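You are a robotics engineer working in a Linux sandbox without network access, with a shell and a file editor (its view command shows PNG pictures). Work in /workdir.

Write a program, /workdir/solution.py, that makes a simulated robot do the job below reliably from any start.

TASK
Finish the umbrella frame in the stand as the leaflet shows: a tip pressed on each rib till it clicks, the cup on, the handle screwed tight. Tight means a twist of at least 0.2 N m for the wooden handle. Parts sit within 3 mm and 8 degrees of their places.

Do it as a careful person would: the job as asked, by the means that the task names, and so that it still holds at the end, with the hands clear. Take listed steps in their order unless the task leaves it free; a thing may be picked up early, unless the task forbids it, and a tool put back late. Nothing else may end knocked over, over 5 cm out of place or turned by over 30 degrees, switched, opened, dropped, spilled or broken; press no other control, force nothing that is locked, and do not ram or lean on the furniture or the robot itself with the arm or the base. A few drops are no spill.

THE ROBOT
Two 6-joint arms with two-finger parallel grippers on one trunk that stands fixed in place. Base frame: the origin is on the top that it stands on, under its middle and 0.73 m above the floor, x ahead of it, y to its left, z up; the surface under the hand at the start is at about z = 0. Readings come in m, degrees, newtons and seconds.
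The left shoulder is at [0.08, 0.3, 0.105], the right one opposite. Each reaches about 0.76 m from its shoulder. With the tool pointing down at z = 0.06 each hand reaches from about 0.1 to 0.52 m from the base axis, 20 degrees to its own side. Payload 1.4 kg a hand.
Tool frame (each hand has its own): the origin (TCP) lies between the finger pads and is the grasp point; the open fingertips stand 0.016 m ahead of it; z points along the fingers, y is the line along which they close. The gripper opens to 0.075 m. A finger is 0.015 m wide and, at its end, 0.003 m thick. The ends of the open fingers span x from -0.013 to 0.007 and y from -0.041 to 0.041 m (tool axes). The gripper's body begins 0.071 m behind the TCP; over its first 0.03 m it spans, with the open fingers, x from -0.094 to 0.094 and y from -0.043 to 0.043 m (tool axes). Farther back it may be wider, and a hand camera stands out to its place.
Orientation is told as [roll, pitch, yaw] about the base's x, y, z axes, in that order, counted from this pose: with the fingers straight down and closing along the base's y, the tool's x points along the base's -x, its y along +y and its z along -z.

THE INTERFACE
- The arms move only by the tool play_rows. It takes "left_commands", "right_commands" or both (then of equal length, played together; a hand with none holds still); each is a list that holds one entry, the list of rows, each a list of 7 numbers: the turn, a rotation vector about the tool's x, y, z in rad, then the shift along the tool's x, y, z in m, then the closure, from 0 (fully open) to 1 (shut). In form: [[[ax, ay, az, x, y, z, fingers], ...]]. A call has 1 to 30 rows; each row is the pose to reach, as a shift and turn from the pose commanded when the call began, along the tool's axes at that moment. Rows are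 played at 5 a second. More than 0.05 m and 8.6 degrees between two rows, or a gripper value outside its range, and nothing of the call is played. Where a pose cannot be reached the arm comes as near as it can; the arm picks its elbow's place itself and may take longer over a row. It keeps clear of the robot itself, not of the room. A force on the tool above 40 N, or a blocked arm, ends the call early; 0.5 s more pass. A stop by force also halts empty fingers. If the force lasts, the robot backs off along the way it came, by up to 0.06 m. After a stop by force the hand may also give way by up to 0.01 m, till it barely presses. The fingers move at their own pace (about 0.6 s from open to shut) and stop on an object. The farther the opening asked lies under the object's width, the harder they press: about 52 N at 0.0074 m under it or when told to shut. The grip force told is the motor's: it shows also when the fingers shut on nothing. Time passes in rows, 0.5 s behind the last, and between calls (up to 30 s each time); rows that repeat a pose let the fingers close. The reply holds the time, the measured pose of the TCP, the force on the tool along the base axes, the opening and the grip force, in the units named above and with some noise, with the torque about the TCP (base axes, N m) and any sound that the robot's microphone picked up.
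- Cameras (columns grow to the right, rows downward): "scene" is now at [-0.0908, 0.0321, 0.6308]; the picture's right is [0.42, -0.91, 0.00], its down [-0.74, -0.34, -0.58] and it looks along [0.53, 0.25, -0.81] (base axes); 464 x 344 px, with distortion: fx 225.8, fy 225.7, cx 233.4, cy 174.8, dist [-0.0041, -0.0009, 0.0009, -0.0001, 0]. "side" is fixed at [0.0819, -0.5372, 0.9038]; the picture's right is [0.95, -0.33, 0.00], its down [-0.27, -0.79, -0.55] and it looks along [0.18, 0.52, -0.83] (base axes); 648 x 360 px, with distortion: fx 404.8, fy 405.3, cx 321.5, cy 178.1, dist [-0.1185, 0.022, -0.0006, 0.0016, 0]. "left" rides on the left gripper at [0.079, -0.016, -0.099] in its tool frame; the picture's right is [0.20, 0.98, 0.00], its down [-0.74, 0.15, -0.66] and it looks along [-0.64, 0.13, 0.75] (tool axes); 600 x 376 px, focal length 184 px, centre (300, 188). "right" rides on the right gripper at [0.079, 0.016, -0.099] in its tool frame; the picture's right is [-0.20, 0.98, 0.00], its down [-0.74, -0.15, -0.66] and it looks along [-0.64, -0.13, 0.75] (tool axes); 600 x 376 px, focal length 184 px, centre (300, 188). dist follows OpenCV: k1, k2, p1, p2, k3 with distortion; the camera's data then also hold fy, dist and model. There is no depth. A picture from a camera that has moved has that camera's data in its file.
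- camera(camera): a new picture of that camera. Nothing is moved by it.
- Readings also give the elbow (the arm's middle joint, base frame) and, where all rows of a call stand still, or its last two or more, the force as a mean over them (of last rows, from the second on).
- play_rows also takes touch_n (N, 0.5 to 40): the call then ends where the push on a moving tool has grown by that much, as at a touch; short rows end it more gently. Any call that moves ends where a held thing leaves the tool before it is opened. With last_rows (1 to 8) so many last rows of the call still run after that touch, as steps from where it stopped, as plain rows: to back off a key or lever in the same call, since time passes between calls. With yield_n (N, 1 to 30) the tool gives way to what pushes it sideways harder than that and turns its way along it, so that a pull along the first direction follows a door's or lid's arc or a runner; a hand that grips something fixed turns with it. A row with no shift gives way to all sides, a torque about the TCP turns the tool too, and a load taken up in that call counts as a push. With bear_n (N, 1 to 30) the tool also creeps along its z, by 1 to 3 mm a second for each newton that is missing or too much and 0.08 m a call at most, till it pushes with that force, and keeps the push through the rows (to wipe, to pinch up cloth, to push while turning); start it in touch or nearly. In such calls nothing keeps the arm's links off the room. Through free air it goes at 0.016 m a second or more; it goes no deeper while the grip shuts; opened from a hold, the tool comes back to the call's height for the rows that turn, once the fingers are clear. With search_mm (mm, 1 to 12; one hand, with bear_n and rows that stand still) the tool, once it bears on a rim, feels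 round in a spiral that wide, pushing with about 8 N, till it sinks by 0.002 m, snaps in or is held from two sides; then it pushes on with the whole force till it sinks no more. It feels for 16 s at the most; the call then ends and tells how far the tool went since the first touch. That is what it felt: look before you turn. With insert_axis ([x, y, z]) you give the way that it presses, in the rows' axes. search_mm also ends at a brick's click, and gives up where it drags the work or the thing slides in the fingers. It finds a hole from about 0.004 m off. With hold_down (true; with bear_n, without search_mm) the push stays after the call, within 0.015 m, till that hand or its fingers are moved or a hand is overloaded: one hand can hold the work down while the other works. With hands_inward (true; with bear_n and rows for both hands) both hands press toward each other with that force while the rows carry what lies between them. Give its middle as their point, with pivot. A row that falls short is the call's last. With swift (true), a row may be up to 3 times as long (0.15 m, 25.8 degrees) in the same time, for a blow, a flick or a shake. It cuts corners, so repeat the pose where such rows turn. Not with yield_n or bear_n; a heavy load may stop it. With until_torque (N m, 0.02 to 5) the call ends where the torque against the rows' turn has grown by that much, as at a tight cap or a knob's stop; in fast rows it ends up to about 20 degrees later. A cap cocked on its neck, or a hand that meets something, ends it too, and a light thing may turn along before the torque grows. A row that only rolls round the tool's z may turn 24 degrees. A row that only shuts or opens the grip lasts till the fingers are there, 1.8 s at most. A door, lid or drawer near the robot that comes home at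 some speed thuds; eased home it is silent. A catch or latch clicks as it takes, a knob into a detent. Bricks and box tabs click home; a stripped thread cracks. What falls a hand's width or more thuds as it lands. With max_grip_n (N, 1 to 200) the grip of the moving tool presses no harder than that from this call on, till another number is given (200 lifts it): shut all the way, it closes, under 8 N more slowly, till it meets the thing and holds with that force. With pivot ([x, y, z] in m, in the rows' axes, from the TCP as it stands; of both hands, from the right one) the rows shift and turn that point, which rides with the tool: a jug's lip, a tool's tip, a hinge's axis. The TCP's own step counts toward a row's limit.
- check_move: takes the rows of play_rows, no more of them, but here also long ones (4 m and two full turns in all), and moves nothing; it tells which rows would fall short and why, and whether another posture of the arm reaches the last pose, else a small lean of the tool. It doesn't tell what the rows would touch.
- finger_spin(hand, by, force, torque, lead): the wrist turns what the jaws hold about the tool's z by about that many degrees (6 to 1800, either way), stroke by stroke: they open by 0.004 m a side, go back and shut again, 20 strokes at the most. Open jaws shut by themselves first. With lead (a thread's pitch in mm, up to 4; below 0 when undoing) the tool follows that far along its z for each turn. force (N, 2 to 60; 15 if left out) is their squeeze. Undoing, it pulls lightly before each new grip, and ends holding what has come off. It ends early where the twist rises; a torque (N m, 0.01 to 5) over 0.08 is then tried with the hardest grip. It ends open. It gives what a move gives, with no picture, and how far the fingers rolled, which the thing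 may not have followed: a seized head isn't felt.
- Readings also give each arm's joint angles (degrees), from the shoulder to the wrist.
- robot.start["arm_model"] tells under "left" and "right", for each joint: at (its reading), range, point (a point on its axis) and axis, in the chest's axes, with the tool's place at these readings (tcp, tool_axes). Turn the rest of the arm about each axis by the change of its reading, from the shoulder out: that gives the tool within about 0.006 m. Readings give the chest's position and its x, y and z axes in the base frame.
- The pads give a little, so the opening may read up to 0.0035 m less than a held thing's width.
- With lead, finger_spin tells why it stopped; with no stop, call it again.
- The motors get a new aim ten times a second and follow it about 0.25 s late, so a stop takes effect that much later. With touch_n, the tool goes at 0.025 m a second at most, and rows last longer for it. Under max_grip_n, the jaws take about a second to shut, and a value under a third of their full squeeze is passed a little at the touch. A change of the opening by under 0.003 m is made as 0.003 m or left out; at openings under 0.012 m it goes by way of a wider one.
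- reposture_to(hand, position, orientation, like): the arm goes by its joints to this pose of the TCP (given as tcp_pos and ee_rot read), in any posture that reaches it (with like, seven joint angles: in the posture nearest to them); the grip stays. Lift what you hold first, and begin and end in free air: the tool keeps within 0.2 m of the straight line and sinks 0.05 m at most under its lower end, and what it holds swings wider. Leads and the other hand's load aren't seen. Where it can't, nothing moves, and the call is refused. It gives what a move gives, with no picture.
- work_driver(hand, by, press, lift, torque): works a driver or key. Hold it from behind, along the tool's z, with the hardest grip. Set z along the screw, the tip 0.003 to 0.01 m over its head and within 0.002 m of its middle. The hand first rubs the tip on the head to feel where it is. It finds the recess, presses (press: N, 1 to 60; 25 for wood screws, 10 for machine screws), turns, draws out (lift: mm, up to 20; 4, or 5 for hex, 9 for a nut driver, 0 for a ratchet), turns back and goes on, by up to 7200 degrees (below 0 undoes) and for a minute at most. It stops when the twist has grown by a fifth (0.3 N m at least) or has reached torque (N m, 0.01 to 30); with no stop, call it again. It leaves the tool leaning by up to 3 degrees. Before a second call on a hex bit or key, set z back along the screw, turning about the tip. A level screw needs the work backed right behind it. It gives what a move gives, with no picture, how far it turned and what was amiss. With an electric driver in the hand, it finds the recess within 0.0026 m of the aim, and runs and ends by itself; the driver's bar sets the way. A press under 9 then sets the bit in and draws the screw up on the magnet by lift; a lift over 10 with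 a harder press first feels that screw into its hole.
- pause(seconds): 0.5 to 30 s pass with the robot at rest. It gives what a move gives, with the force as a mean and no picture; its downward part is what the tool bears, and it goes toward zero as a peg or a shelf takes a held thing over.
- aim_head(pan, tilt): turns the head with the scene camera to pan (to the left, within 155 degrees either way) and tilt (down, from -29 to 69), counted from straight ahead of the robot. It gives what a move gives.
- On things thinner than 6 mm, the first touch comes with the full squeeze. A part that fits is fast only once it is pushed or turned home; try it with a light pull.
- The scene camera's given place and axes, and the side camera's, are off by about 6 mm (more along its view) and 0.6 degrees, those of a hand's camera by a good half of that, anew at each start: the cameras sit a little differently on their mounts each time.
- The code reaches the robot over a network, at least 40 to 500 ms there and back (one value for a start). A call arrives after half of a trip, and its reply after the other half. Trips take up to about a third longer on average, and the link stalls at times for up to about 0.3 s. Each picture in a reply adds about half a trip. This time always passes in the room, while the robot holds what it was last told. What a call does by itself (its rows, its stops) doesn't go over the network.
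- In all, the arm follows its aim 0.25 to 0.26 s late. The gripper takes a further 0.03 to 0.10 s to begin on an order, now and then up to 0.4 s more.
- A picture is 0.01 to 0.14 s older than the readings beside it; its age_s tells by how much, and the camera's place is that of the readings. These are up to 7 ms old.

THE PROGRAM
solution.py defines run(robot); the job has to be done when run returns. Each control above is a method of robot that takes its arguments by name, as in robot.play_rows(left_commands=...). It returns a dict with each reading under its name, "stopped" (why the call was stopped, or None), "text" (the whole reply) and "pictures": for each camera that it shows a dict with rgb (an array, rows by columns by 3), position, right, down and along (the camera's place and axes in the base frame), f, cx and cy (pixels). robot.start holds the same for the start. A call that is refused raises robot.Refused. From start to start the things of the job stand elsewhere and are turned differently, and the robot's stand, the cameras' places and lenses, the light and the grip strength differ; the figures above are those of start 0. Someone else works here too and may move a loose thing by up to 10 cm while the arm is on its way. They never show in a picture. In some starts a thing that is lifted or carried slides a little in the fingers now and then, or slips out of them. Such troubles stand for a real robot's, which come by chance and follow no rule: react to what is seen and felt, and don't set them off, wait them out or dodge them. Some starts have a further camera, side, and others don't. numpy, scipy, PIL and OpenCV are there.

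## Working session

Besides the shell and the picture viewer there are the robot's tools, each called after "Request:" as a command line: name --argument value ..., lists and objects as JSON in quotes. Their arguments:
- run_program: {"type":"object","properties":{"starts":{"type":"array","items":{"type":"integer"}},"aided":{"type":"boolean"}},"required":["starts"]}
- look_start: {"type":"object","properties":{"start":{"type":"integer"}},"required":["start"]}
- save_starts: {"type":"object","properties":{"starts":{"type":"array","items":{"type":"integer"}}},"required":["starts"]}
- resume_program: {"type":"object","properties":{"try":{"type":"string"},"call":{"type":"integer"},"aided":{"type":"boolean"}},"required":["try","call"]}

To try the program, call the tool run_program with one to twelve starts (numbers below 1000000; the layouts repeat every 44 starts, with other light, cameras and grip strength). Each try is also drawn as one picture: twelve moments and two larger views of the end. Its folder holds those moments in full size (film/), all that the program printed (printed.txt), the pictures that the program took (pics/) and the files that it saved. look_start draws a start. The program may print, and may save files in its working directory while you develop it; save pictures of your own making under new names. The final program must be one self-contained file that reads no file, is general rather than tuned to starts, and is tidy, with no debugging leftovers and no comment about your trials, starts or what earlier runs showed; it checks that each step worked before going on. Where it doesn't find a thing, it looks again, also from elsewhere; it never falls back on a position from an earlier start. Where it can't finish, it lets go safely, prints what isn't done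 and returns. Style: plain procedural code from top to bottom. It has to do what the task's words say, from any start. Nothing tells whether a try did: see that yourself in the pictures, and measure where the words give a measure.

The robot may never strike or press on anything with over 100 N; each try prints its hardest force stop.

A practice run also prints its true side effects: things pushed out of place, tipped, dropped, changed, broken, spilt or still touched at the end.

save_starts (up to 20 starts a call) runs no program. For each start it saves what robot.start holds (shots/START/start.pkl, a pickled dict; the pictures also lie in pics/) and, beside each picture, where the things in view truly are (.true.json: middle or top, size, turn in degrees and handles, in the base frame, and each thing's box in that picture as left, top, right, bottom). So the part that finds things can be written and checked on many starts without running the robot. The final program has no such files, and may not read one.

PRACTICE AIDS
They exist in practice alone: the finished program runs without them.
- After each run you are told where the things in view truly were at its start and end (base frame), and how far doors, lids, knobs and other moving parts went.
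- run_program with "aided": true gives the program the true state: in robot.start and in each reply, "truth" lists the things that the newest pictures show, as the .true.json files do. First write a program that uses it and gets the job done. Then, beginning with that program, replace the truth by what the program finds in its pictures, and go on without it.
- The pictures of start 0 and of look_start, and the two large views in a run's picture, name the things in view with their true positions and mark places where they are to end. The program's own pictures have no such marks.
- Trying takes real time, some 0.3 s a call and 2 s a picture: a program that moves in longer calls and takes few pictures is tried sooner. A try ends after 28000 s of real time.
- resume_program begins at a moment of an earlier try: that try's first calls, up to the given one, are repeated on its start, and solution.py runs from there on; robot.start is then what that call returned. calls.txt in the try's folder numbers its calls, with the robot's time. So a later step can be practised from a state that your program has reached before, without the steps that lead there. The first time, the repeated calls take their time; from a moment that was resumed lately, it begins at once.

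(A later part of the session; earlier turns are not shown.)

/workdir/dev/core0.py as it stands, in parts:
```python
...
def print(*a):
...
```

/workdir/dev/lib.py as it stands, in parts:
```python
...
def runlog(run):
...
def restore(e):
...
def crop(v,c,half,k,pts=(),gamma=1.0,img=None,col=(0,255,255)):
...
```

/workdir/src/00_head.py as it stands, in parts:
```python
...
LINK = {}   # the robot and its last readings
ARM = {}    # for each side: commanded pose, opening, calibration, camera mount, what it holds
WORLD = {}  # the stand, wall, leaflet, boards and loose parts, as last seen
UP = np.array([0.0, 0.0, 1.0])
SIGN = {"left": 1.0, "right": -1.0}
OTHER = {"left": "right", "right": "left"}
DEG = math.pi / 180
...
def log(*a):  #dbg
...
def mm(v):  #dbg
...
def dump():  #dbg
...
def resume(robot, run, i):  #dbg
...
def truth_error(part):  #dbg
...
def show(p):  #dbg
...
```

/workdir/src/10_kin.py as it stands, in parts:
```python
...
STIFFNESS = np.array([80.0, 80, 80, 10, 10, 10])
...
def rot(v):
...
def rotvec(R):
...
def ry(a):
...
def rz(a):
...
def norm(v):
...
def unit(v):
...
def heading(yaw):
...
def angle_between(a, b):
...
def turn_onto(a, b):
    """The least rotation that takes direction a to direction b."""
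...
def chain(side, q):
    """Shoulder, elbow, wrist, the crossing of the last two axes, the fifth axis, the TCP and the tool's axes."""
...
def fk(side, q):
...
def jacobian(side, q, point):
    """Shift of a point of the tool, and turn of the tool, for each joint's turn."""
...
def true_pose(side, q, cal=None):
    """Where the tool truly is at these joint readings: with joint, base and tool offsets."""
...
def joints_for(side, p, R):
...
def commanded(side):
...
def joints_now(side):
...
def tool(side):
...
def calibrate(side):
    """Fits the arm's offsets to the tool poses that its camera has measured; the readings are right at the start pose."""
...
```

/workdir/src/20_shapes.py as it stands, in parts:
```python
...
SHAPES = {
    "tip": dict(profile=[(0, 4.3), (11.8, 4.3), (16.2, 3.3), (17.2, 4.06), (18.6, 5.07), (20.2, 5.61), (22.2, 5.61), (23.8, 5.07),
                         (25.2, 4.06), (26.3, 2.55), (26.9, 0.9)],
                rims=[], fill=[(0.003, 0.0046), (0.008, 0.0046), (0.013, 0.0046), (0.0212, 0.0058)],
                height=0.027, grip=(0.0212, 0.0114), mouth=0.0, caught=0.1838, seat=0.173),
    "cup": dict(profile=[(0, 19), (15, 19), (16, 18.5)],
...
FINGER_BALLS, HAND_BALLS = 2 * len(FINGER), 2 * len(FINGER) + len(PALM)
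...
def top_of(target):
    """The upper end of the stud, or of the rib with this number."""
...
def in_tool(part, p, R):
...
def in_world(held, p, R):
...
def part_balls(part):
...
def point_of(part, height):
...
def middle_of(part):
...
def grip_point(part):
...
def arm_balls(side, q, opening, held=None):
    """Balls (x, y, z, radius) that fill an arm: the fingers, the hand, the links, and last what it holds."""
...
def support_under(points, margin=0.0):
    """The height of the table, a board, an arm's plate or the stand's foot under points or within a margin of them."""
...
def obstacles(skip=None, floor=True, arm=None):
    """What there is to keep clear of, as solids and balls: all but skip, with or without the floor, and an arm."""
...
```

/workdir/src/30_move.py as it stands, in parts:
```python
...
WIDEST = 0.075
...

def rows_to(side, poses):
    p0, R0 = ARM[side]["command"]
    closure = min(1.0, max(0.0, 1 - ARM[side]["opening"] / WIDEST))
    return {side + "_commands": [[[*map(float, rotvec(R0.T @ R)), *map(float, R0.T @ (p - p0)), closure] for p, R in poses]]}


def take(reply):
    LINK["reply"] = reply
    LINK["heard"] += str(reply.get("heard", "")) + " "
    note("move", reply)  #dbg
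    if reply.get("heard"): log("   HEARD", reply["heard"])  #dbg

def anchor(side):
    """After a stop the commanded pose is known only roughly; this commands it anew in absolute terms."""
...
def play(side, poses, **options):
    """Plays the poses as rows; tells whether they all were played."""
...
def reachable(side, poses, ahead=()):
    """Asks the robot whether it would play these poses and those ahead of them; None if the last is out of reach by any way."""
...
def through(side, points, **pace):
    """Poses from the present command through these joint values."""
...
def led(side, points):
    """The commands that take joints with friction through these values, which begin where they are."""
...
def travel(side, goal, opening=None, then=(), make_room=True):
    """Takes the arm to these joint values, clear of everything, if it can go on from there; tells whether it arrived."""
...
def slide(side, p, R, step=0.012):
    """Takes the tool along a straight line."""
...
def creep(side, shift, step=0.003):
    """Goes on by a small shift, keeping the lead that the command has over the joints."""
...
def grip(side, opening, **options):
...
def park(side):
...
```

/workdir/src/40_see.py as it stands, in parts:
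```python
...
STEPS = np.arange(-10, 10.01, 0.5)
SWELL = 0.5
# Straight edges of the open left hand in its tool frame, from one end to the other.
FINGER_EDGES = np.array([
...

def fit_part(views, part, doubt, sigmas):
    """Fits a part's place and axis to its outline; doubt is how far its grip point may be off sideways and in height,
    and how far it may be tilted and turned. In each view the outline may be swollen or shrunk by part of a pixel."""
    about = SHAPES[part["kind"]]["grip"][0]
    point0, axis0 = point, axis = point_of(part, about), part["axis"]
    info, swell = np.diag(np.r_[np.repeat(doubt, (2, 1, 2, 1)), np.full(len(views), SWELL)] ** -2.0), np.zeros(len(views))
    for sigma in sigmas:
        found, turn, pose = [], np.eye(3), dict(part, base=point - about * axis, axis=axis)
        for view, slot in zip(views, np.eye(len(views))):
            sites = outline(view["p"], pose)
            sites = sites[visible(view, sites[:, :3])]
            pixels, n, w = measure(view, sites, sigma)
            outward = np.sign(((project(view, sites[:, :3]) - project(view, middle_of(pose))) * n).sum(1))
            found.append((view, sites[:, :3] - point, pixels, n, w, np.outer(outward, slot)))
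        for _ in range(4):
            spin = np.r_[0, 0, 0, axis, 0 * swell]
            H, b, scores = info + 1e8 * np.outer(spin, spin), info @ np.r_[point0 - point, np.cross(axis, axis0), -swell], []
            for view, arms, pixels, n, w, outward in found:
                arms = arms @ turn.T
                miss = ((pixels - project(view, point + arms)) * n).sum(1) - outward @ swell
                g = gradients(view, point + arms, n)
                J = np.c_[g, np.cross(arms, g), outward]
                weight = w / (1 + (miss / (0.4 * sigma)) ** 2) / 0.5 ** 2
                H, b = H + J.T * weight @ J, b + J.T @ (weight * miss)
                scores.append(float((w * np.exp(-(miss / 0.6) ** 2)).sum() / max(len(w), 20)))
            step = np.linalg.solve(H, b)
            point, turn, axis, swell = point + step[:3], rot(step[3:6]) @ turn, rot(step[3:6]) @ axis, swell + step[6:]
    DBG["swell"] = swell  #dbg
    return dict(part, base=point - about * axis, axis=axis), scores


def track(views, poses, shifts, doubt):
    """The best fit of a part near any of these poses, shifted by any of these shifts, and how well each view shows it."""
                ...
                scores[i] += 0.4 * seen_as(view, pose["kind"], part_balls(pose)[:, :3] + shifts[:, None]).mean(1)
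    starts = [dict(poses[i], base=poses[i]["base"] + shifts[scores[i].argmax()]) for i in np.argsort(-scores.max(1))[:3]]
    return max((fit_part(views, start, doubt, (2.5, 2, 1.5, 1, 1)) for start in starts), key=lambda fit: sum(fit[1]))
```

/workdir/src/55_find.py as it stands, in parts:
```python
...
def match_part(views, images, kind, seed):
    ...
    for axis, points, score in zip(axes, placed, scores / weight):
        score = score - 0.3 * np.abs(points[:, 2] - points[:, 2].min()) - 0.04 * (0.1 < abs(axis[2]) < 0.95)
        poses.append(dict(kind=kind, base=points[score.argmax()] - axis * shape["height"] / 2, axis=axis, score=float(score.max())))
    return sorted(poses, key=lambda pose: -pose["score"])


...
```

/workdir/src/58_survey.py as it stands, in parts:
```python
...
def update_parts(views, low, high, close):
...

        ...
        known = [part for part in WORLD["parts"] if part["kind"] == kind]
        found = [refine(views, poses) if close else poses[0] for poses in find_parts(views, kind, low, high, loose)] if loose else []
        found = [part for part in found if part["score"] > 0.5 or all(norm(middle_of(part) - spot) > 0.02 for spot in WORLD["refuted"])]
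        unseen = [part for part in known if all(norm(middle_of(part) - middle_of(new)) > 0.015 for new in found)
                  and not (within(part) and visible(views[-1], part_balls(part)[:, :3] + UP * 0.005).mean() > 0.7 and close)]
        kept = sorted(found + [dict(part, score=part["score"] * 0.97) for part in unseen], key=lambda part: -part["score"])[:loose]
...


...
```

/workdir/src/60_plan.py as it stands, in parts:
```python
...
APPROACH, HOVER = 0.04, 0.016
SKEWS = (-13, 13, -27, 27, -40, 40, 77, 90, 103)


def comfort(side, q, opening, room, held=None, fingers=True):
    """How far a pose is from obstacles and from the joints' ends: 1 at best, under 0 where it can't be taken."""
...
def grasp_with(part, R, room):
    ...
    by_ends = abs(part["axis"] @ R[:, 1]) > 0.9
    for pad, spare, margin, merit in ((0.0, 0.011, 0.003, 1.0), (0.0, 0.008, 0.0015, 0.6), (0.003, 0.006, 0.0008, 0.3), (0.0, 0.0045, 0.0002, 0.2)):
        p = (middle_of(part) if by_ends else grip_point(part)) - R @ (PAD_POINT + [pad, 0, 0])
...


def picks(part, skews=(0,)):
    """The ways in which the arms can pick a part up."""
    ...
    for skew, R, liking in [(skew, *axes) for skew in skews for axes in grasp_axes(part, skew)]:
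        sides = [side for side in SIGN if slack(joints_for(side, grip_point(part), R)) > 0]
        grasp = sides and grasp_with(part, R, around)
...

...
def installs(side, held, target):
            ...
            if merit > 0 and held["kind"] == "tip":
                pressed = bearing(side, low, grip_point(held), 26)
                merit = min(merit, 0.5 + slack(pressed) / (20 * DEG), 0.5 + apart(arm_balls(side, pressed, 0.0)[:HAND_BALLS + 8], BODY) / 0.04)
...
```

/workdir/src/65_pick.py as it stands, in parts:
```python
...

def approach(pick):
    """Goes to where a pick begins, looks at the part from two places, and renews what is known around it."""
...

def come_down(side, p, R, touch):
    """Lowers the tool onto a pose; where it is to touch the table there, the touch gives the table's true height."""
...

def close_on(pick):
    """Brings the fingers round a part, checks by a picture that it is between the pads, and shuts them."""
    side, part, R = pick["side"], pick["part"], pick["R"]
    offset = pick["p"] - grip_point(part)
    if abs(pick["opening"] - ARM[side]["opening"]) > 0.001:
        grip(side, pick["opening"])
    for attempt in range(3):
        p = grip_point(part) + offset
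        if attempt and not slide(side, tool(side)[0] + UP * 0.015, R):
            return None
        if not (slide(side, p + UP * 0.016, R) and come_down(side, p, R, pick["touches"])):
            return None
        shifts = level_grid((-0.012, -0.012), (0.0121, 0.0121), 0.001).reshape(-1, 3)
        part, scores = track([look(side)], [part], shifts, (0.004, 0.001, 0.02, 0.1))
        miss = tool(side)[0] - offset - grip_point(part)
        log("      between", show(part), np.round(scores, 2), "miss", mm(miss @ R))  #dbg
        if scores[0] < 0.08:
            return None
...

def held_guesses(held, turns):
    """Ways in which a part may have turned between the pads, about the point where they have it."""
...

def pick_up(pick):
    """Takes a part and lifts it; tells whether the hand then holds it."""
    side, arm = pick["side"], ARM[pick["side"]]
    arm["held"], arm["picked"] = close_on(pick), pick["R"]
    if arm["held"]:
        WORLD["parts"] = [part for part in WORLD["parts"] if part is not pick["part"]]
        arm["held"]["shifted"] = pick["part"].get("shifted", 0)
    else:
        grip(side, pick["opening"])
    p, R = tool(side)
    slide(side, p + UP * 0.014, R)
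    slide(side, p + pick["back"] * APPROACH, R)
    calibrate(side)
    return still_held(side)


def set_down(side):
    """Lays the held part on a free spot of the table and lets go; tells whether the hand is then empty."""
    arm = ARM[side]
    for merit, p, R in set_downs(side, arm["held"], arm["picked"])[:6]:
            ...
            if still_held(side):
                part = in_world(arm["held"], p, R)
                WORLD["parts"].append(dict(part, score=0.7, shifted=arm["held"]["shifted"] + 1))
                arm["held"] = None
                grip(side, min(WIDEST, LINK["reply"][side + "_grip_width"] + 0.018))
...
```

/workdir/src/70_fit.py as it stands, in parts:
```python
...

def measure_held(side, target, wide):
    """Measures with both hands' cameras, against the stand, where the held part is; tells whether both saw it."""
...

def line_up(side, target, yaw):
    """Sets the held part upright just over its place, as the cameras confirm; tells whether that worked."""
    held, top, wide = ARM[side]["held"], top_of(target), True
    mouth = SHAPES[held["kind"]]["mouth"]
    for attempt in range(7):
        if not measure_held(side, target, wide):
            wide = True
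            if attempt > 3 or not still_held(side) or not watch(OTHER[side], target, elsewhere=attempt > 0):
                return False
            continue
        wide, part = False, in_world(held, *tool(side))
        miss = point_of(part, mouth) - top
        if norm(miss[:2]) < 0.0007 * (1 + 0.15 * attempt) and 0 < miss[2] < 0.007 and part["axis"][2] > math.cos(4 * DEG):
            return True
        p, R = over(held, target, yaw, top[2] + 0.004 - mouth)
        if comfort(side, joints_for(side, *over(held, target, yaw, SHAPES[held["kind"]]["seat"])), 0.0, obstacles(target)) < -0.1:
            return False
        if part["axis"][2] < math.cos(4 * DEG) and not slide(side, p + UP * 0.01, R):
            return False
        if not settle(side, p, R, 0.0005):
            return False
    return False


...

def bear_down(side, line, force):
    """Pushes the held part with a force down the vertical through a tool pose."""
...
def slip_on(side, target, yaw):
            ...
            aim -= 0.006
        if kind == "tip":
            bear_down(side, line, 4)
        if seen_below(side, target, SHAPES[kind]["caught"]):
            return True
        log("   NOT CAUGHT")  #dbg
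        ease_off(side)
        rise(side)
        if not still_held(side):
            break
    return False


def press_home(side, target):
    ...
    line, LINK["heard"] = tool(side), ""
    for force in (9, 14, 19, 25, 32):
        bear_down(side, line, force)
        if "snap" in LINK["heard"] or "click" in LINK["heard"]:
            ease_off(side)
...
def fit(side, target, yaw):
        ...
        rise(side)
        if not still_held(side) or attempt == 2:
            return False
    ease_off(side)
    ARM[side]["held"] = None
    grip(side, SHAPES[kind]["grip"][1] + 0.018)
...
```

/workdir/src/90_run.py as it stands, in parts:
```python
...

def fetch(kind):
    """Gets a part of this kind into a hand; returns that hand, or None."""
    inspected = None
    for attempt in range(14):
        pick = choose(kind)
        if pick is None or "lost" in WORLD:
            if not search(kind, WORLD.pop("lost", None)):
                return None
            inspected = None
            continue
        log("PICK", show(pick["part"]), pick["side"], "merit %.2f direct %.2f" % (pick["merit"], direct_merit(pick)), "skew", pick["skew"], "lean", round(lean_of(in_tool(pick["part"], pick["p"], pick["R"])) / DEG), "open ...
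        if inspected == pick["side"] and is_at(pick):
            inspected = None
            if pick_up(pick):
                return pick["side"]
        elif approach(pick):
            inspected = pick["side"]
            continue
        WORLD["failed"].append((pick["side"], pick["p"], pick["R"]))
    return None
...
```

```bash
cd /workdir && git status >/dev/null 2>&1 || (git init -q . && printf 'runs/\nshots/\nstart0/\n*.pkl\n*.png\ndev/data/\n' > .gitignore); python3 - <<'E'
p='src/40_see.py'; s=open(p).read()
a=s.index('def fit_part('); b=s.index('def track(')
s=s[:a]+'''def fit_part(views, part, doubt, sigmas):
    """Fits a part's place and axis to its outline; doubt is how far its grip point may be off sideways and in height,
    and how far it may be tilted and turned."""
    about = SHAPES[part["kind"]]["grip"][0]
    point0, axis0 = point, axis = point_of(part, about), part["axis"]
    info = np.diag(np.repeat(doubt, (2, 1, 2, 1)) ** -2.0)
    for sigma in sigmas:
        found, turn = [], np.eye(3)
        for view in views:
            sites = outline(view["p"], dict(part, base=point - about * axis, axis=axis))
            sites = sites[visible(view, sites[:, :3])]
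            found.append((view, sites[:, :3] - point, *measure(view, sites, sigma)))
        for _ in range(4):
            H, b, scores = info + 1e8 * np.outer(*[np.r_[0, 0, 0, axis]] * 2), info @ np.r_[point0 - point, np.cross(axis, axis0)], []
            for view, arms, pixels, n, w in found:
                arms = arms @ turn.T
                miss = ((pixels - project(view, point + arms)) * n).sum(1)
                g = gradients(view, point + arms, n)
                J = np.c_[g, np.cross(arms, g)]
                weight = w / (1 + (miss / (0.4 * sigma)) ** 2) / 0.5 ** 2
                H, b = H + J.T * weight @ J, b + J.T @ (weight * miss)
                scores.append(float((w * np.exp(-(miss / 0.6) ** 2)).sum() / max(len(w), 20)))
            step = np.linalg.solve(H, b)
            point, turn, axis = point + step[:3], rot(step[3:]) @ turn, rot(step[3:]) @ axis
    return dict(part, base=point - about * axis, axis=axis), scores


'''+s[b:]
s=s.replace('SWELL = 0.5\n','')
open(p,'w').write(s)
E
git add -A >/dev/null 2>&1; git -c user.name=me -c user.email=me@x commit -qm base; cat > dev/z6.py <<'E'
exec(open('/workdir/dev/lib.py').read())
cases=pickle.load(open('/workdir/dev/held.pkl','rb'))
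ims=[]
for run,i,side,views,state,reply,tr,stand in cases:
    if (run[-1],i) not in (('3',68),('3',109),('3',176),('3',516),('4',68),('6',74)): continue
    restore({'state':state}); LINK['reply']=reply
    views=[dict(v,rgb=cv2.GaussianBlur(v['raw'].astype(np.float32),(0,0),0.6)) for v in views]
    guess=in_world(ARM[side]['held'],*views[0]['tool'])
    target=min(range(8),key=lambda k:norm((top_of(k)-guess['base'])[:2]))
    views=[dict(v,target=target) for v in views]
    part,sc=see_in_hand(side,views,views[0]['tool'],np.radians(np.arange(-32,33,8)),0.007)
    col=[]
    for v in views:
        v=dict(v,hands=dict(v['hands'],**{side:(*views[0]['tool'],0.0098)}))
        s=outline(v['p'],part); s=s[visible(v,s[:,:3])]
        col.append(crop(v,middle_of(part),30,3.5,s))
    ims.append(np.vstack(col))
cv2.imwrite('/workdir/dev/a.png',np.hstack(ims))
E
python3 dev/z6.py
```

```text
bash: git: command not found
bash: git: command not found
```

View /workdir/dev/a.png

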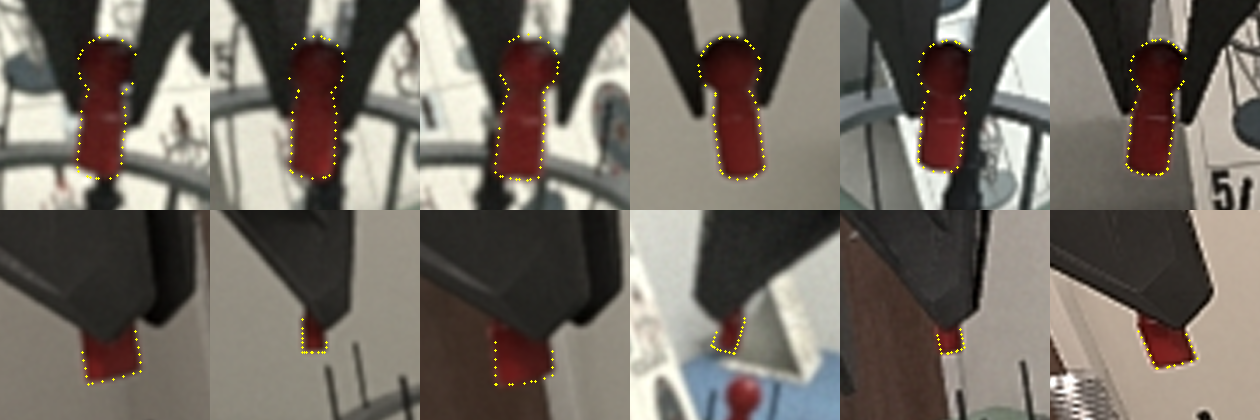

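```bash
cd /workdir && mkdir -p dev/bak && cp -r src dev/bak/src_$(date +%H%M) && grep -n "friction_lag\|\"bias\"\|bias=\|WIGGLE" src/*.py && grep -n "SWELL\|swell" src/*.py
```

```text
src/10_kin.py:120:def friction_lag(side, q):
src/30_move.py:7:WIGGLE = np.radians([1.6, 2.4, 2.8, 2.8, 2.4, 2.4])
src/30_move.py:86:    return [q + np.tanh((qb - qa) / 0.002) * friction_lag(side, q) for qa, qb in zip(points, points[1:]) for q in (qa, qb)]
src/30_move.py:140:    arm["bias"] = np.zeros(6)
src/30_move.py:180:        aim = goal + ways * friction_lag(side, goal) + ARM[side]["bias"]
src/30_move.py:181:        if not play(side, through(side, [aim - share * ways * WIGGLE for share in (1, 1, 0.5, 0.32, 0.2, 0.12, 0.06, 0.02, 0)], step=0.02)):
src/30_move.py:185:        ARM[side]["bias"] = np.clip(ARM[side]["bias"] + 0.5 * (goal - joints_now(side)), -1.5 * DEG, 1.5 * DEG)
src/50_begin.py:10:        ARM[side] = dict(command=read_pose(side), adrift=True, bias=np.zeros(6), opening=WIDEST, cal=np.zeros(12), seen=[], held=None,
```

```bash
cd /workdir && cat > dev/ed.py <<'E'
# helper for edits: from ed import sub, cut
def sub(f, old, new, n=1):
    p='/workdir/src/'+f; s=open(p).read()
    assert s.count(old)==n, (f, s.count(old), old[:60])
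    open(p,'w').write(s.replace(old,new))
def redef(f, name, new):
    """replace top-level def name (up to the next top-level statement)"""
    import re
    p='/workdir/src/'+f; s=open(p).read()
    m=re.search(r'^(@functools.cache\n)?def %s\(.*?(?=^\n\n\S|\Z)'%name, s, re.S|re.M)
    assert m, name
    new=new.strip('\n')
    if new: s=s[:m.start()]+new+'\n'+s[m.end():]
    else: s=s[:m.start()]+s[m.end()+2:] if m.end()<len(s) else s[:m.start()].rstrip('\n')+'\n'
    open(p,'w').write(s)
E
cd dev && python3 - <<'E'
from ed import *
redef('10_kin.py','friction_lag','''
def friction_lag(side, q, ways):
    """How far the command has to lead joints that turn these ways; that grows with the weight that they bear."""
    shoulder, _, wrist, cross, _, tcp, _ = chain(side, q)
    arm_out, hand_out = norm((wrist - shoulder)[:2]), norm(((cross + tcp) / 2 - wrist)[:2])
    lag = np.radians([0.65, 0.25 + (4.1 - 1.1 * ways[1]) * arm_out, 1.05, 0.85 + 3.5 * hand_out, 0.88, 0.9])
    return ways * (lag + np.where(ways > 0, *ARM[side]["drag"]))
''')
sub('50_begin.py','bias=np.zeros(6)','drag=np.zeros((2, 6))')
sub('30_move.py','WIGGLE = np.radians([1.6, 2.4, 2.8, 2.8, 2.4, 2.4])\n','')
sub('30_move.py','    arm["bias"] = np.zeros(6)\n','')
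sub('30_move.py','q + np.tanh((qb - qa) / 0.002) * friction_lag(side, q)','q + friction_lag(side, q, np.tanh((qb - qa) / 0.002))')
redef('30_move.py','rows_to','''
def rows_to(side, poses):
    """The rows for these poses; their turns go on smoothly past half a turn."""
    (p0, R0), rows, last = ARM[side]["command"], [], np.zeros(3)
    closure = min(1.0, max(0.0, 1 - ARM[side]["opening"] / WIDEST))
    for p, R in poses:
        turn = rotvec(R0.T @ R)
        last = min(turn, turn - 2 * math.pi * unit(turn), key=lambda v: norm(v - last))
        rows.append([*map(float, last), *map(float, R0.T @ (p - p0)), closure])
    return {side + "_commands": [rows]}
''')
redef('30_move.py','settle','''
def settle(side, p, R, tolerance, tries=5):
    """Comes down on a pose again and again, as the joints stick, and learns from each miss how far they trail."""
    goal, higher = joints_for(side, p, R), joints_for(side, p + UP * 0.007, R)
    if goal is None or higher is None:
        return False
    ways = np.where(goal - higher < -1e-4, -1.0, 1.0)
    run_up = goal - higher + ways * 0.6 * DEG
    anchor(side)
    for _ in range(tries):
        back, aim = led(side, [joints_now(side), goal - run_up])[1], goal + friction_lag(side, goal, ways)
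        if not play(side, through(side, [back, back] + [aim - share * run_up for share in (1, 0.6, 0.35, 0.2, 0.1, 0.04, 0.01, 0)], step=0.03)):
            return False
        short, miss = ways * (goal - joints_now(side)), tool(side)[0] - p
        ARM[side]["drag"] = np.clip(ARM[side]["drag"] + 0.45 * short * [ways > 0, ways < 0], -0.8 * DEG, 0.8 * DEG)
        log("      settle", mm(miss), np.degrees(commanded(side) - joints_now(side)).round(1))  #dbg
        if norm(miss[:2]) < tolerance and abs(miss[2]) < 0.002:
            break
    return True
''')
redef('30_move.py','bearing','''
def bearing(side, q, point, force):
    """The command under which soft joints at q push with this force at a point of the tool."""
    return q + force @ jacobian(side, q + ARM[side]["cal"][:6], point)[:3] / STIFFNESS
''')
sub('60_plan.py','bearing(side, low, grip_point(held), 26)','bearing(side, low, grip_point(held), -26 * UP)')
# fits: the prior is apart from the first guess
sub('40_see.py','''def fit_part(views, part, doubt, sigmas):
    """Fits a part's place and axis to its outline; doubt is how far its grip point may be off sideways and in height,
    and how far it may be tilted and turned."""
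    about = SHAPES[part["kind"]]["grip"][0]
    point0, axis0 = point, axis = point_of(part, about), part["axis"]
''','''def fit_part(views, part, doubt, sigmas, shift=0.0):
    """Fits a part's place and axis to its outline, beginning a shift away; doubt is how far its grip point may be off
    sideways and in height, and how far it may be tilted and turned."""
    about = SHAPES[part["kind"]]["grip"][0]
    point0, axis0 = point_of(part, about), part["axis"]
    point, axis = point0 + shift, axis0
''')
sub('40_see.py','''    starts = [dict(poses[i], base=poses[i]["base"] + shifts[scores[i].argmax()]) for i in np.argsort(-scores.max(1))[:3]]
    return max((fit_part(views, start, doubt, (2.5, 2, 1.5, 1, 1)) for start in starts), key=lambda fit: sum(fit[1]))''',
'''    fits = [fit_part(views, poses[i], doubt, (2.5, 2, 1.5, 1, 1), shifts[scores[i].argmax()]) for i in np.argsort(-scores.max(1))[:3]]
    return max(fits, key=lambda fit: sum(fit[1]))''')
E
grep -n "jacobian" ../src/*.py
```

```text
../src/10_kin.py:113:def jacobian(side, q, point):
../src/30_move.py:207:    return q + force @ jacobian(side, q + ARM[side]["cal"][:6], point)[:3] / STIFFNESS
```

```bash
cd /workdir/dev && python3 - <<'E'
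from ed import *
redef('10_kin.py','jacobian','''
def bearing(side, q, point, force):
    """The command under which the soft joints, standing at q, push with this force at a point of the tool."""
    places = [p + R @ point for p, R in (true_pose(side, q + d) for d in np.eye(7, 6, -1) * 1e-6)]
    return q + (places[1:] - places[0]) @ force / 1e-6 / STIFFNESS
''')
redef('30_move.py','bearing','')
sub('30_move.py','def settle(side, p, R, tolerance, tries=5):','def settle(side, p, R, tolerance, tries=5, above=UP):')
sub('30_move.py','joints_for(side, p + UP * 0.007, R)','joints_for(side, p + above * 0.007, R)')

# finding
sub('55_find.py','''        score = score - 0.3 * np.abs(points[:, 2] - points[:, 2].min()) - 0.04 * (0.1 < abs(axis[2]) < 0.95)
''','''        if 0.1 < abs(axis[2]) < 0.95:
            uphill = unit(axis * [1, 1, 0]) * shape["height"] / 2 * (-2 if kind == "cup" else np.sign(axis[2]))
            score = score - 0.04 - 0.3 * (support_under(points + uphill, 0.002) <= support_under(points - uphill))
        score = score - 0.3 * np.abs(points[:, 2] - points[:, 2].min())
''')
redef('55_find.py','refine','''
def refine(view, poses):
    """The better of a part's likeliest pose and the one that points the other way, once fitted to a close view."""
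    fits = []
    for part in (poses[0], next((pose for pose in poses if pose["axis"] @ poses[0]["axis"] < -0.8), poses[1])):
        tilt = 0.2 if 0.1 < abs(part["axis"][2]) < 0.95 else 0.02
        part, scores = fit_part([view], part, (0.005, 0.0005, tilt, 0.2), (4, 3, 2, 1.5, 1, 1))
        fits.append((scores[0] + part["score"], part))
        part["fit"] = scores[0]  #dbg
    log("      refine", poses[0]["kind"], [(round(p["score"], 2), round(s - p["score"], 2)) for s, p in fits])  #dbg
    return max(fits, key=lambda fit: fit[0])[1]


def shows(view, part):
    """How much of a part's colour a view shows where the part should be."""
    points = skin_balls(part["kind"], part["axis"])[:, :3] + middle_of(part)
    shown = visible(view, points)
    return float((seen_as(view, part["kind"], points) * shown).sum() / max(shown.sum(), 1))
''')
sub('58_survey.py','refine(views, poses) if close','refine(views[0], poses) if close')
sub('58_survey.py','visible(views[-1], part_balls(part)','visible(views[0], part_balls(part)')
redef('58_survey.py','inspect','''
def inspect(side, part):
    """Renews what is known around a part by a look from above; returns the part as it is now, or None if it is gone."""
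    spot = middle_of(part)
    view = view_of(side, spot)
    if view is None:
        return part
    for i, board in enumerate(WORLD["boards"]):
        if (np.abs((spot - board["centre"]) @ rz(board["yaw"]))[:2] - np.array(board["size"]) / 2).max() < 0.04:
            tried = (board["size"], board["yaw"] + np.radians(np.arange(-5, 5.1, 1)), board)
            WORLD["boards"][i] = find_boards([view], board["centre"][:2] - 0.14, board["centre"][:2] + 0.14, 0.0015, [tried])[0]
            log("   board moved", mm(WORLD["boards"][i]["centre"] - board["centre"]), round((WORLD["boards"][i]["yaw"] - board["yaw"]) / DEG))  #dbg
    update_parts([view], spot[:2] - 0.075, spot[:2] + 0.075, close=True)
    near = [other for other in WORLD["parts"] if other["kind"] == part["kind"] and norm(middle_of(other) - spot) < 0.025]
    if not near:
        WORLD["refuted"].append(spot)
        WORLD["lost"] = spot
    return min(near, key=lambda other: norm(middle_of(other) - spot), default=None)
''')

# plan
sub('60_plan.py','''((0.0, 0.011, 0.003, 1.0), (0.0, 0.008, 0.0015, 0.6), (0.003, 0.006, 0.0008, 0.3), (0.0, 0.0045, 0.0002, 0.2)):''',
 '''GRASPS:''')
sub('60_plan.py','''SKEWS = (-13, 13, -27, 27, -40, 40, 77, 90, 103)
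''','''SKEWS = (-13, 13, -27, 27, -40, 40, 77, 90, 103)
# Shift of the part on the pads, spare opening, clearance of the fingers and merit: from a roomy grasp to a tight one.
GRASPS = ((0.0, 0.02, 0.004, 1.0), (0.0, 0.012, 0.003, 0.8), (0.0, 0.008, 0.0015, 0.5), (0.003, 0.006, 0.0008, 0.25), (0.0, 0.0045, 0.0002, 0.15))
''')
redef('60_plan.py','is_at','')
redef('60_plan.py','choose','''
def choose(parts, sides):
    """The best pick among these parts: one that leads straight to the frame if there is a fair one, and standing parts first."""
    found = []
    for part in parts:
        for skews in ((0,), SKEWS):
            options = [dict(pick, value=max(direct_merit(pick), 0.2 * pick["merit"])) for pick in picks(part, skews, sides)]
            found += options
            if any(pick["value"] > 0.5 for pick in options):
                break
    return max(found, default=None, key=lambda pick: pick["value"] * (1 + 3 * is_standing(pick["part"])) * min(1.0, pick["part"]["score"] / 0.4) ** 4)
''')
sub('60_plan.py','def picks(part, skews=(0,)):','def picks(part, skews=(0,), arms=tuple(SIGN)):')
sub('60_plan.py','sides = [side for side in SIGN if slack','sides = [side for side in arms if slack')

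# pick
redef('65_pick.py','approach','''
def look_again(side, part):
    """A part's place, corrected by a picture from the hand that is to take it; None if it isn't there."""
    view = look(side)
    across = level_grid((-0.01, -0.01), (0.0101, 0.0101), 0.001).reshape(-1, 3) @ turn_onto(UP, middle_of(part) - view["p"]).T
    found, scores = track([view], [part], across, (0.002, 0.002, 0.02, 0.1))
    log("      again", show(found), np.round(scores, 2), round(shows(view, found), 2), "moved", mm(grip_point(found) - grip_point(part)))  #dbg
    return found if scores[0] > 0.08 and shows(view, found) > 0.2 else None
''')
redef('65_pick.py','come_down','''
def come_down(side, p, pick):
    """Lowers the tool onto a place; where it is to touch the table there, the touch gives the table's true height."""
    R, back, touches = pick["R"], pick["back"], pick["touches"]
    if not (slide(side, p + back * 0.024, R) and settle(side, p + back * 0.012, R, 0.001, 4, back)
            and creep(side, p - tool(side)[0] - UP * 0.006 * touches)):
        return False
    short = tool(side)[0][2] - p[2]
    log("      come down", touches, mm(tool(side)[0] - p), LINK["reply"][side + "_wrist_force"])  #dbg
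    if touches and short > -0.004:
        if short < 0.006:
            ARM[side]["cal"][8] -= short
        return creep(side, UP * 0.8 * (0.006 + short))
    return True
''')
redef('65_pick.py','close_on','''
def close_on(pick):
    """Brings the fingers round a part, checks by a picture that it is between the pads, and shuts them; returns what they hold."""
    side, R, offset = pick["side"], pick["R"], pick["p"] - grip_point(pick["part"])
    part = look_again(side, pick["part"])
    for allowed in np.array([0.0025, 0.003, 0.004]) * (1 if pick["part"]["kind"] == "tip" else 1.5):
        part = part and come_down(side, grip_point(part) + offset, pick) and look_again(side, part)
        if not part:
            break
        miss = (tool(side)[0] - offset - grip_point(part)) @ R
        log("      between: miss", mm(miss))  #dbg
        if max(math.hypot(miss[0], miss[2]), abs(miss[1])) < allowed:
            held = dict(squared(in_tool(part, *tool(side))), sure=is_standing(part))
            return held if grip(side, 0.0, max_grip_n=20 if part["kind"] == "cup" else 200) > 0.004 else None
        slide(side, tool(side)[0] + pick["back"] * 0.018, R)
    return None
''')
redef('65_pick.py','held_guesses','''
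def squared(held, turn=0.0):
    """A part as the shut pads set it, in their middle and square to them, and turned by an angle between them."""
    if abs(held["axis"][1]) > 0.9:
        return held
    axis = ry(turn) @ unit(np.clip(held["axis"], [-1, -0.04, -1], [1, 0.04, 1]))
    return dict(held, axis=axis, base=grip_point(held) * [1, 0, 1] - axis * SHAPES[held["kind"]]["grip"][0])
''')
redef('65_pick.py','see_in_hand','')
redef('65_pick.py','pick_up','''
def pick_up(pick):
    """Takes a part and lifts it; tells whether the hand then holds it."""
    side, arm = pick["side"], ARM[pick["side"]]
    start, low = (joints_for(side, pick["p"] + pick["back"] * far, pick["R"]) for far in (APPROACH, 0))
    if not travel(side, start, pick["opening"], [low]):
        return False
    arm["held"], arm["picked"] = close_on(pick), pick["R"]
    if arm["held"]:
        WORLD["parts"] = [part for part in WORLD["parts"] if part is not pick["part"]]
    elif arm["opening"] == 0:
        grip(side, pick["opening"])
    p, R = tool(side)
    if p[2] < pick["p"][2] + 0.01:
        slide(side, p + UP * 0.014, R)
    slide(side, pick["p"] + pick["back"] * APPROACH, R)
    calibrate(side)
    return still_held(side)
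''')
sub('65_pick.py','''                part = in_world(arm["held"], p, R)
                WORLD["parts"].append(dict(part, score=0.7, shifted=arm["held"]["shifted"] + 1))
''','''                WORLD["parts"].append(dict(in_world(arm["held"], p, R), score=0.7))
''')

# fit
redef('70_fit.py','measure_held','''
def measure_held(side, target, afresh):
    """Measures with both hands' cameras, against the stand, where the held part is; tells whether both saw it.
    Its axis is measured only afresh, and counts for little where it is known well from the pick."""
    own, other, held = look_at_stand(side), look_at_stand(OTHER[side]), ARM[side]["held"]
    if not other:
        return False
    for view in filter(None, (own, other) if afresh else ()):
        learn_from(view)
    own = own or look(side)
    p, R = own["tool"]
    hand = {side: (p, R, LINK["reply"][side + "_grip_width"])}
    views = [dict(view, target=target, hands=view["hands"] | hand) for view in (own, other)]
    turns, reach, tilt = (np.radians(np.arange(-32, 33, 8)), 0.007, 0.1) if afresh else ([0.0], 0.004, 0.03)
    shifts = level_grid((-reach, -reach), (reach * 1.01, reach * 1.01), 0.001).reshape(-1, 3)[:, [0, 2, 1]] @ R.T
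    part, scores = track(views, [in_world(squared(held, turn), p, R) for turn in turns], shifts, (0.004, 0.004, tilt, tilt))
    log("   held", mm(part["base"] - top_of(target)), part["axis"], np.round(scores, 2), "in tool", mm(grip_point(in_tool(part, *tool(side)))), round(lean_of(in_tool(part, *tool(side))) / DEG), "| true", truth_error(part))  #dbg
    if scores[0] < 0.06 or scores[1] < 0.12:
        return False
    seen, entry = in_tool(part, *tool(side)), SHAPES[part["kind"]]["mouth"] + 0.003
    share = afresh * (0.2 if held["sure"] and angle_between(seen["axis"], held["axis"]) < 12 * DEG else 1.0)
    axis = unit(held["axis"] + share * (seen["axis"] - held["axis"]))
    held.update(axis=axis, base=point_of(seen, entry) - entry * axis)
    return True
''')
redef('70_fit.py','line_up','''
def line_up(side, target, yaw):
    """Sets the held part upright just over its place, as the cameras confirm; tells whether that worked."""
    held, top, afresh = ARM[side]["held"], top_of(target), True
    shape = SHAPES[held["kind"]]
    for attempt in range(8):
        if not measure_held(side, target, afresh):
            afresh = True
            if attempt > 4 or not still_held(side) or not watch(OTHER[side], target, elsewhere=attempt > 0):
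                return False
            continue
        part = in_world(held, *tool(side))
        miss, upright = point_of(part, shape["mouth"]) - top, part["axis"][2] > math.cos(3 * DEG)
        if norm(miss[:2]) < 0.0006 + 0.0001 * attempt and 0 < miss[2] < 0.008 and upright:
            return True
        p, R = over(held, target, yaw, top[2] + 0.0045 - shape["mouth"])
        if comfort(side, joints_for(side, *over(held, target, yaw, shape["seat"])), 0.0, obstacles(target)) < -0.1:
            return False
        if not ((upright or slide(side, p + UP * 0.012, R)) and settle(side, p, R, 0.0005)):
            return False
        afresh = part["axis"][2] < math.cos(10 * DEG)
    return False
''')
redef('70_fit.py','bear_down','''
def bear_down(side, line, force, sway=0.0):
    """Pushes the held part with a force down the vertical through a tool pose, swaying it to all sides with another."""
    held, (p, R) = ARM[side]["held"], line
    q = joints_for(side, np.r_[p[:2], tool(side)[0][2]], R)
    aside = [sway * heading(k * math.pi / 6) for k in range(14 if sway else 0)] + [0 * UP] * 3
    poses = through(side, [bearing(side, q, grip_point(held), push - force * UP) for push in aside], step=0.02, turn=5 * DEG)
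    if force > 10 and not reachable(side, poses):
        park(OTHER[side])
    play(side, poses)
    part = in_world(held, *tool(side))  #dbg
    log("      bear", force, sway, mm(part["base"] - [*(p + R @ held["base"])[:2], 0]), LINK["reply"].get(side + "_mean force"), LINK["reply"][side + "_grip_width"], "| true", truth_error(part))  #dbg
''')
sub('70_fit.py','''        if kind == "tip":
            bear_down(side, line, 4)
''','''        for force in (4, 8) if kind == "tip" else ():
            bear_down(side, line, force)
''')
sub('70_fit.py','''        log("   NOT CAUGHT")  #dbg
        ease_off(side)
        rise(side)
        if not still_held(side):
            break
''','''        log("   NOT CAUGHT")  #dbg
        ease_off(side)
        rise(side)
        if not still_held(side):
            break
        ARM[side]["held"]["sure"] = False
''')
sub('70_fit.py','''    for force in (9, 14, 19, 25, 32):
        bear_down(side, line, force)
''','''    for force, sway in ((14, 0), (18, 0), (18, 4), (23, 5), (29, 6)):
        bear_down(side, line, force, sway)
''')
sub('70_fit.py','''        if not still_held(side) or attempt == 2:
            return False
''','''        if not still_held(side) or attempt == 2:
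            return False
        ARM[side]["held"]["sure"] = False
''')
redef('90_run.py','fetch','''
def fetch(kind):
    """Gets a part of this kind into a hand; returns that hand, or None."""
    for attempt in range(12):
        plan = "lost" not in WORLD and choose([part for part in WORLD["parts"] if part["kind"] == kind], SIGN)
        if not plan:
            if not search(kind, WORLD.pop("lost", None)):
                return None
            continue
        log("PLAN", show(plan["part"]), plan["side"], "value %.2f" % plan["value"])  #dbg
        part = inspect(plan["side"], plan["part"])
        pick = part and choose([part], [plan["side"]])
        if pick and (pick["value"] > 0.5 * plan["value"] or attempt % 3 == 2):
            log("PICK", show(pick["part"]), pick["side"], "merit %.2f direct %.2f" % (pick["merit"], direct_merit(pick)), "skew", pick["skew"], "lean", round(lean_of(in_tool(pick["part"], pick["p"], pick["R"])) / DEG), "open", mm(pick["opening"]), "back", pick["back"][2] == 1)  #dbg
            if pick_up(pick):
                return pick["side"]
            WORLD["failed"].append((pick["side"], pick["p"], pick["R"]))
    return None
''')
E
cd .. && cat > dev/y3.py <<'E'
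def run(robot):
  try:
    resume(robot, "028_start3", 82)
    for s in SIGN: ARM[s]["drag"] = np.zeros((2, 6))
    side = "left"; ARM[side]["held"]["sure"] = False
    line = tool(side); creep(side, -UP * 0.006)
    for f in (4, 8): bear_down(side, line, f)
    log(seen_below(side, 3, 0.1838))
    log(press_home(side, 3))
  except Exception:
    import traceback; log(traceback.format_exc())
  finally:
    dump()
E
python3 dev/build.py dev dev/y3.py
```

```text
1995 lines
```

Request:
resume_program --try "028_start3" --call 82 --aided true

```text
start 3: the program ran to its end; ended at 140 s after 34 calls; force stops 0; side effects: tip2 is still touched; picture: runs/031_start3/film.png
truly, at the start (base frame, m): silver tip cup middle [0.272, -0.12, 0.008], turned -99.0 degrees; red rib tip middle [0.433, 0.142, 0.005], turned -36.0 degrees; red rib tip middle [0.233, 0.08, 0.005], turned -54.0 degrees; red rib tip middle [0.362, 0.1, 0.026], turned -90.0 degrees; red rib tip middle [0.362, 0.04, 0.026], turned -90.0 degrees; red rib tip middle [0.412, 0.1, 0.026], turned -90.0 degrees; red rib tip middle [0.412, 0.04, 0.026], turned -90.0 degrees; red rib tip middle [0.376, -0.211, 0.005], turned 130.0 degrees; red rib tip middle [0.556, -0.096, 0.005], turned 157.0 degrees; wooden handle middle [0.456, -0.288, 0.015], turned -50.0 degrees; handle board middle [0.372, -0.333, 0.012], turned -100.0 degrees; frame stand middle [0.387, -0.13, 0.105], turned -90.0 degrees; tipping leaflet middle [0.616, -0.39, 0.133], turned -86.0 degrees; tip board middle [0.387, 0.07, 0.01], turned -90.0 degrees
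truly, at the end (base frame, m): silver tip cup middle [0.272, -0.12, 0.008], turned -99.0 degrees; red rib tip middle [0.433, 0.142, 0.005], turned -24.0 degrees; red rib tip middle [0.233, 0.08, 0.005], turned -54.0 degrees; red rib tip middle [0.346, -0.089, 0.193], turned -138.0 degrees; red rib tip middle [0.362, 0.04, 0.026], turned -90.0 degrees; red rib tip middle [0.412, 0.1, 0.026], turned -90.0 degrees; red rib tip middle [0.376, -0.211, 0.005], turned 130.0 degrees; red rib tip middle [0.556, -0.096, 0.005], turned 157.0 degrees; wooden handle middle [0.456, -0.288, 0.015], turned -50.0 degrees; frame stand middle [0.387, -0.13, 0.105], turned -90.0 degrees; handle board middle [0.372, -0.333, 0.012], turned -100.0 degrees; tip board middle [0.387, 0.07, 0.01], turned -90.0 degrees; tipping leaflet middle [0.616, -0.39, 0.133], turned -86.0 degrees
```

```bash
cd /workdir && cat runs/031_start3/log.txt | cut -c1-200
```

```text
[2 128s]       bear 4 0.0 [ -0.7  -0.7 182.4] [-1.0, 1.58, -0.29] 0.0098 | true [-2.2  0.9 -0.1] 9
[3 129s]       bear 8 0.0 [ -1.9  -1.1 180.5] [-1.73, 2.44, 2.94] 0.0098 | true [-3.4  0.4 -0. ] 9
[4 129s] locate left 0.27 [ 2.3 -0.2  1. ] [-0.1 -0.   0.3]
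[5 129s] locate right 0.33 [-0.1 -0.7  0.5] [-0.3  0.2 -0.1]
[5 129s]    held [ 0.3 -0.6 -2.8] [ 0.0243 -0.0067  0.9997] [0.32 0.3 ] in tool [0.7 1.4 0.7] 33 | true [-0.8  0.8  1.7] 9
[5 129s] True
[7 132s]       bear 14 0 [ -1.4   1.2 179.5] [0.07, 0.13, 12.44] 0.0098 | true [-2.4  1.8 -0. ] 8
[8 132s]    CHECK 4 left hand would fall short: row 1, 2, 3, 4 (row 1: the arm would meet the other arm; short by 0.01 m and 2.0 degrees; no clear posture reaches the last pose from here; it does with
[9 132s]    CHECK 15 right hand would fall short: row 1 (row 1: the arm would meet the other arm; short by 0.02 m and 4.0 degrees; another posture of the arm reaches the last pose)
[10 132s]    CHECK 15 right hand would fall short: row 1 (row 1: the arm would meet the other arm; short by 0.02 m and 4.0 degrees; another posture of the arm reaches the last pose)
[11 132s]    CHECK 18 right hand would fall short: row 1, 2, 3 (row 1: the arm would meet the other arm; short by 0.02 m and 4.0 degrees; another posture of the arm reaches the last pose)
[12 132s]    CHECK 16 right hand would fall short: row 1 (row 1: the arm would meet the other arm; short by 0.02 m and 4.0 degrees; another posture of the arm reaches the last pose)
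[13 133s]    STOP None ['left hand out of reach, approached as far as the arm can: row 1 (row 1: the arm would meet the other arm; short by 0.011 m and 2.0 degrees)']
[13 133s]       bear 18 0 [ -1.5   1.6 178.5] None 0.0098 | true [-2.4  2.1 -1. ] 8
[14 133s]    CHECK 22 left hand would fall short: row 1, 2, 3, 4, 5, 6, 7, 8, 9, 10, 11, 12, 13, 14, 15, 16, 17, 18, 19, 20, 21, 22 (row 1: the arm would meet the other arm; short by 0.016 m and 3.0 d
[15 133s]    CHECK 15 right hand would fall short: row 1 (row 1: the arm would meet the other arm; short by 0.02 m and 4.0 degrees; another posture of the arm reaches the last pose)
[16 133s]    CHECK 15 right hand would fall short: row 1 (row 1: the arm would meet the other arm; short by 0.02 m and 4.0 degrees; another posture of the arm reaches the last pose)
[17 133s]    CHECK 17 right hand would fall short: row 1 (row 1: the arm would meet the other arm; short by 0.02 m and 4.0 degrees; another posture of the arm reaches the last pose)
[18 133s]    CHECK 17 right hand would fall short: row 1, 2, 3, 4, 5, 6, 7, 8, 9, 10, 11, 12, 13, 14, 15, 16, 17 (row 1: the arm would meet the other arm; short by 0.02 m and 4.0 degrees; another post
[19 135s]    STOP None ['left hand out of reach, approached as far as the arm can: row 1 (row 1: the arm would meet the other arm; short by 0.016 m and 3.0 degrees)']
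[19 135s]       bear 18 4 [ -1.5   1.7 178.5] None 0.0098 | true [-2.4  2.2 -1. ] 8
[20 135s]    CHECK 23 left hand would fall short: row 1, 2, 3, 4, 5, 6, 7, 8, 9, 10, 11, 12, 13, 14, 15, 16, 17, 18, 19, 20, 21, 22, 23 (row 1: the arm would meet the other arm; short by 0.018 m and 3
[21 135s]    CHECK 15 right hand would fall short: row 1 (row 1: the arm would meet the other arm; short by 0.02 m and 3.0 degrees; another posture of the arm reaches the last pose)
[22 135s]    CHECK 15 right hand would fall short: row 1 (row 1: the arm would meet the other arm; short by 0.02 m and 3.0 degrees; another posture of the arm reaches the last pose)
[23 135s]    CHECK 17 right hand would fall short: row 1 (row 1: the arm would meet the other arm; short by 0.02 m and 3.0 degrees; another posture of the arm reaches the last pose)
[24 135s]    CHECK 17 right hand would fall short: row 1 (row 1: the arm would meet the other arm; short by 0.02 m and 3.0 degrees; another posture of the arm reaches the last pose)
[25 137s]    STOP None ['left hand out of reach, approached as far as the arm can: row 1 (row 1: the arm would meet the other arm; short by 0.019 m and 3.0 degrees)']
[25 137s]       bear 23 5 [ -1.6   1.7 178.5] None 0.0098 | true [-2.5  2.2 -1. ] 8
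[26 137s]    CHECK 24 left hand would fall short: row 1, 2, 3, 4, 5, 6, 7, 8, 9, 10, 11, 12, 13, 14, 15, 16, 17, 18, 19, 20, 21, 22, 23, 24 (row 1: the arm would meet the other arm; short by 0.019 m a
[27 137s]    CHECK 15 right hand would fall short: row 1 (row 1: the arm would meet the other arm; short by 0.019 m and 3.0 degrees; another posture of the arm reaches the last pose)
[28 137s]    CHECK 15 right hand would fall short: row 1 (row 1: the arm would meet the other arm; short by 0.019 m and 3.0 degrees; another posture of the arm reaches the last pose)
[29 137s]    CHECK 17 right hand would fall short: row 1 (row 1: the arm would meet the other arm; short by 0.019 m and 3.0 degrees; another posture of the arm reaches the last pose)
[30 137s]    CHECK 18 right hand would fall short: row 1, 2, 3, 4 (row 1: the arm would meet the other arm; short by 0.019 m and 3.0 degrees; another posture of the arm reaches the last pose)
[31 138s]    STOP None ['left hand out of reach, approached as far as the arm can: row 1 (row 1: the arm would meet the other arm; short by 0.02 m and 4.0 degrees)']
[31 138s]       bear 29 6 [ -1.6   1.7 178.5] None 0.0098 | true [-2.5  2.2 -1. ] 8
[33 139s] locate left 0.27 [ 3.4 -1.2  2.9] [-0.6 -0.3  0.3]
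[34 139s] locate right 0.34 [-0.3 -0.8  0.1] [-0.1  0.  -0.1]
[34 139s]    held [ 0.  -0.3 -4.9] [0.021  0.0015 0.9998] [0.36 0.32] in tool [-1.4  1.5  0.1] 32 | true [-1.1  1.1  0.6] 8
[34 139s] False
[34 139s] real time 24 cpu 2
```

```bash
cd /workdir && cat > dev/z7.py <<'E'
exec(open('/workdir/dev/lib.py').read())
L=runlog('031_start3')
for i in (3,7,13):
    restore(L[i]); LINK['reply']=L[i]
    for name,q in (('real',{s:joints_now(s) for s in SIGN}),('cmd',{s:commanded(s) for s in SIGN})):
        for s in SIGN: ARM[s]['cal']=np.zeros(12)
        a,b=(arm_balls(s,q[s],ARM[s]['opening']) for s in SIGN)
        D=cdist(a[:,:3],b[:,:3])-a[:,3:]-b[:,3]
        k=np.unravel_index(D.argmin(),D.shape)
        print(i,name,mm(D.min()),k,FINGER_BALLS,HAND_BALLS,mm(fk('left',q['left'])[0]),mm(fk('right',q['right'])[0]))
E
python3 dev/z7.py; grep -h "meet the other" runs/02[0-8]*/log.txt | cut -c1-150 | head
```

```text
3 real 12.3 (np.int64(59), np.int64(29)) 60 79 [350.5 -91.1 206.7] [ 409.6 -194.7  204.6]
3 cmd 10.8 (np.int64(62), np.int64(26)) 60 79 [342.4 -76.6 172.3] [ 409.8 -190.3  200.2]
7 real 13.3 (np.int64(59), np.int64(28)) 60 79 [349.2 -90.1 203.9] [ 409.4 -194.7  204.5]
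7 cmd 1.3 (np.int64(79), np.int64(62)) 60 79 [331.3 -66.1 145.8] [ 409.8 -190.3  200.2]
13 real 13.3 (np.int64(59), np.int64(28)) 60 79 [349.2 -90.1 203.9] [ 409.4 -194.7  204.3]
13 cmd -11.7 (np.int64(79), np.int64(29)) 60 79 [324.4 -57.1 127.9] [ 409.8 -190.3  200.2]
[89 131s]    CHECK 4 left hand would fall short: row 2, 3 (row 2: the arm would meet the other arm; short by 0.003 m and 1.0 degrees; no clear posture
```

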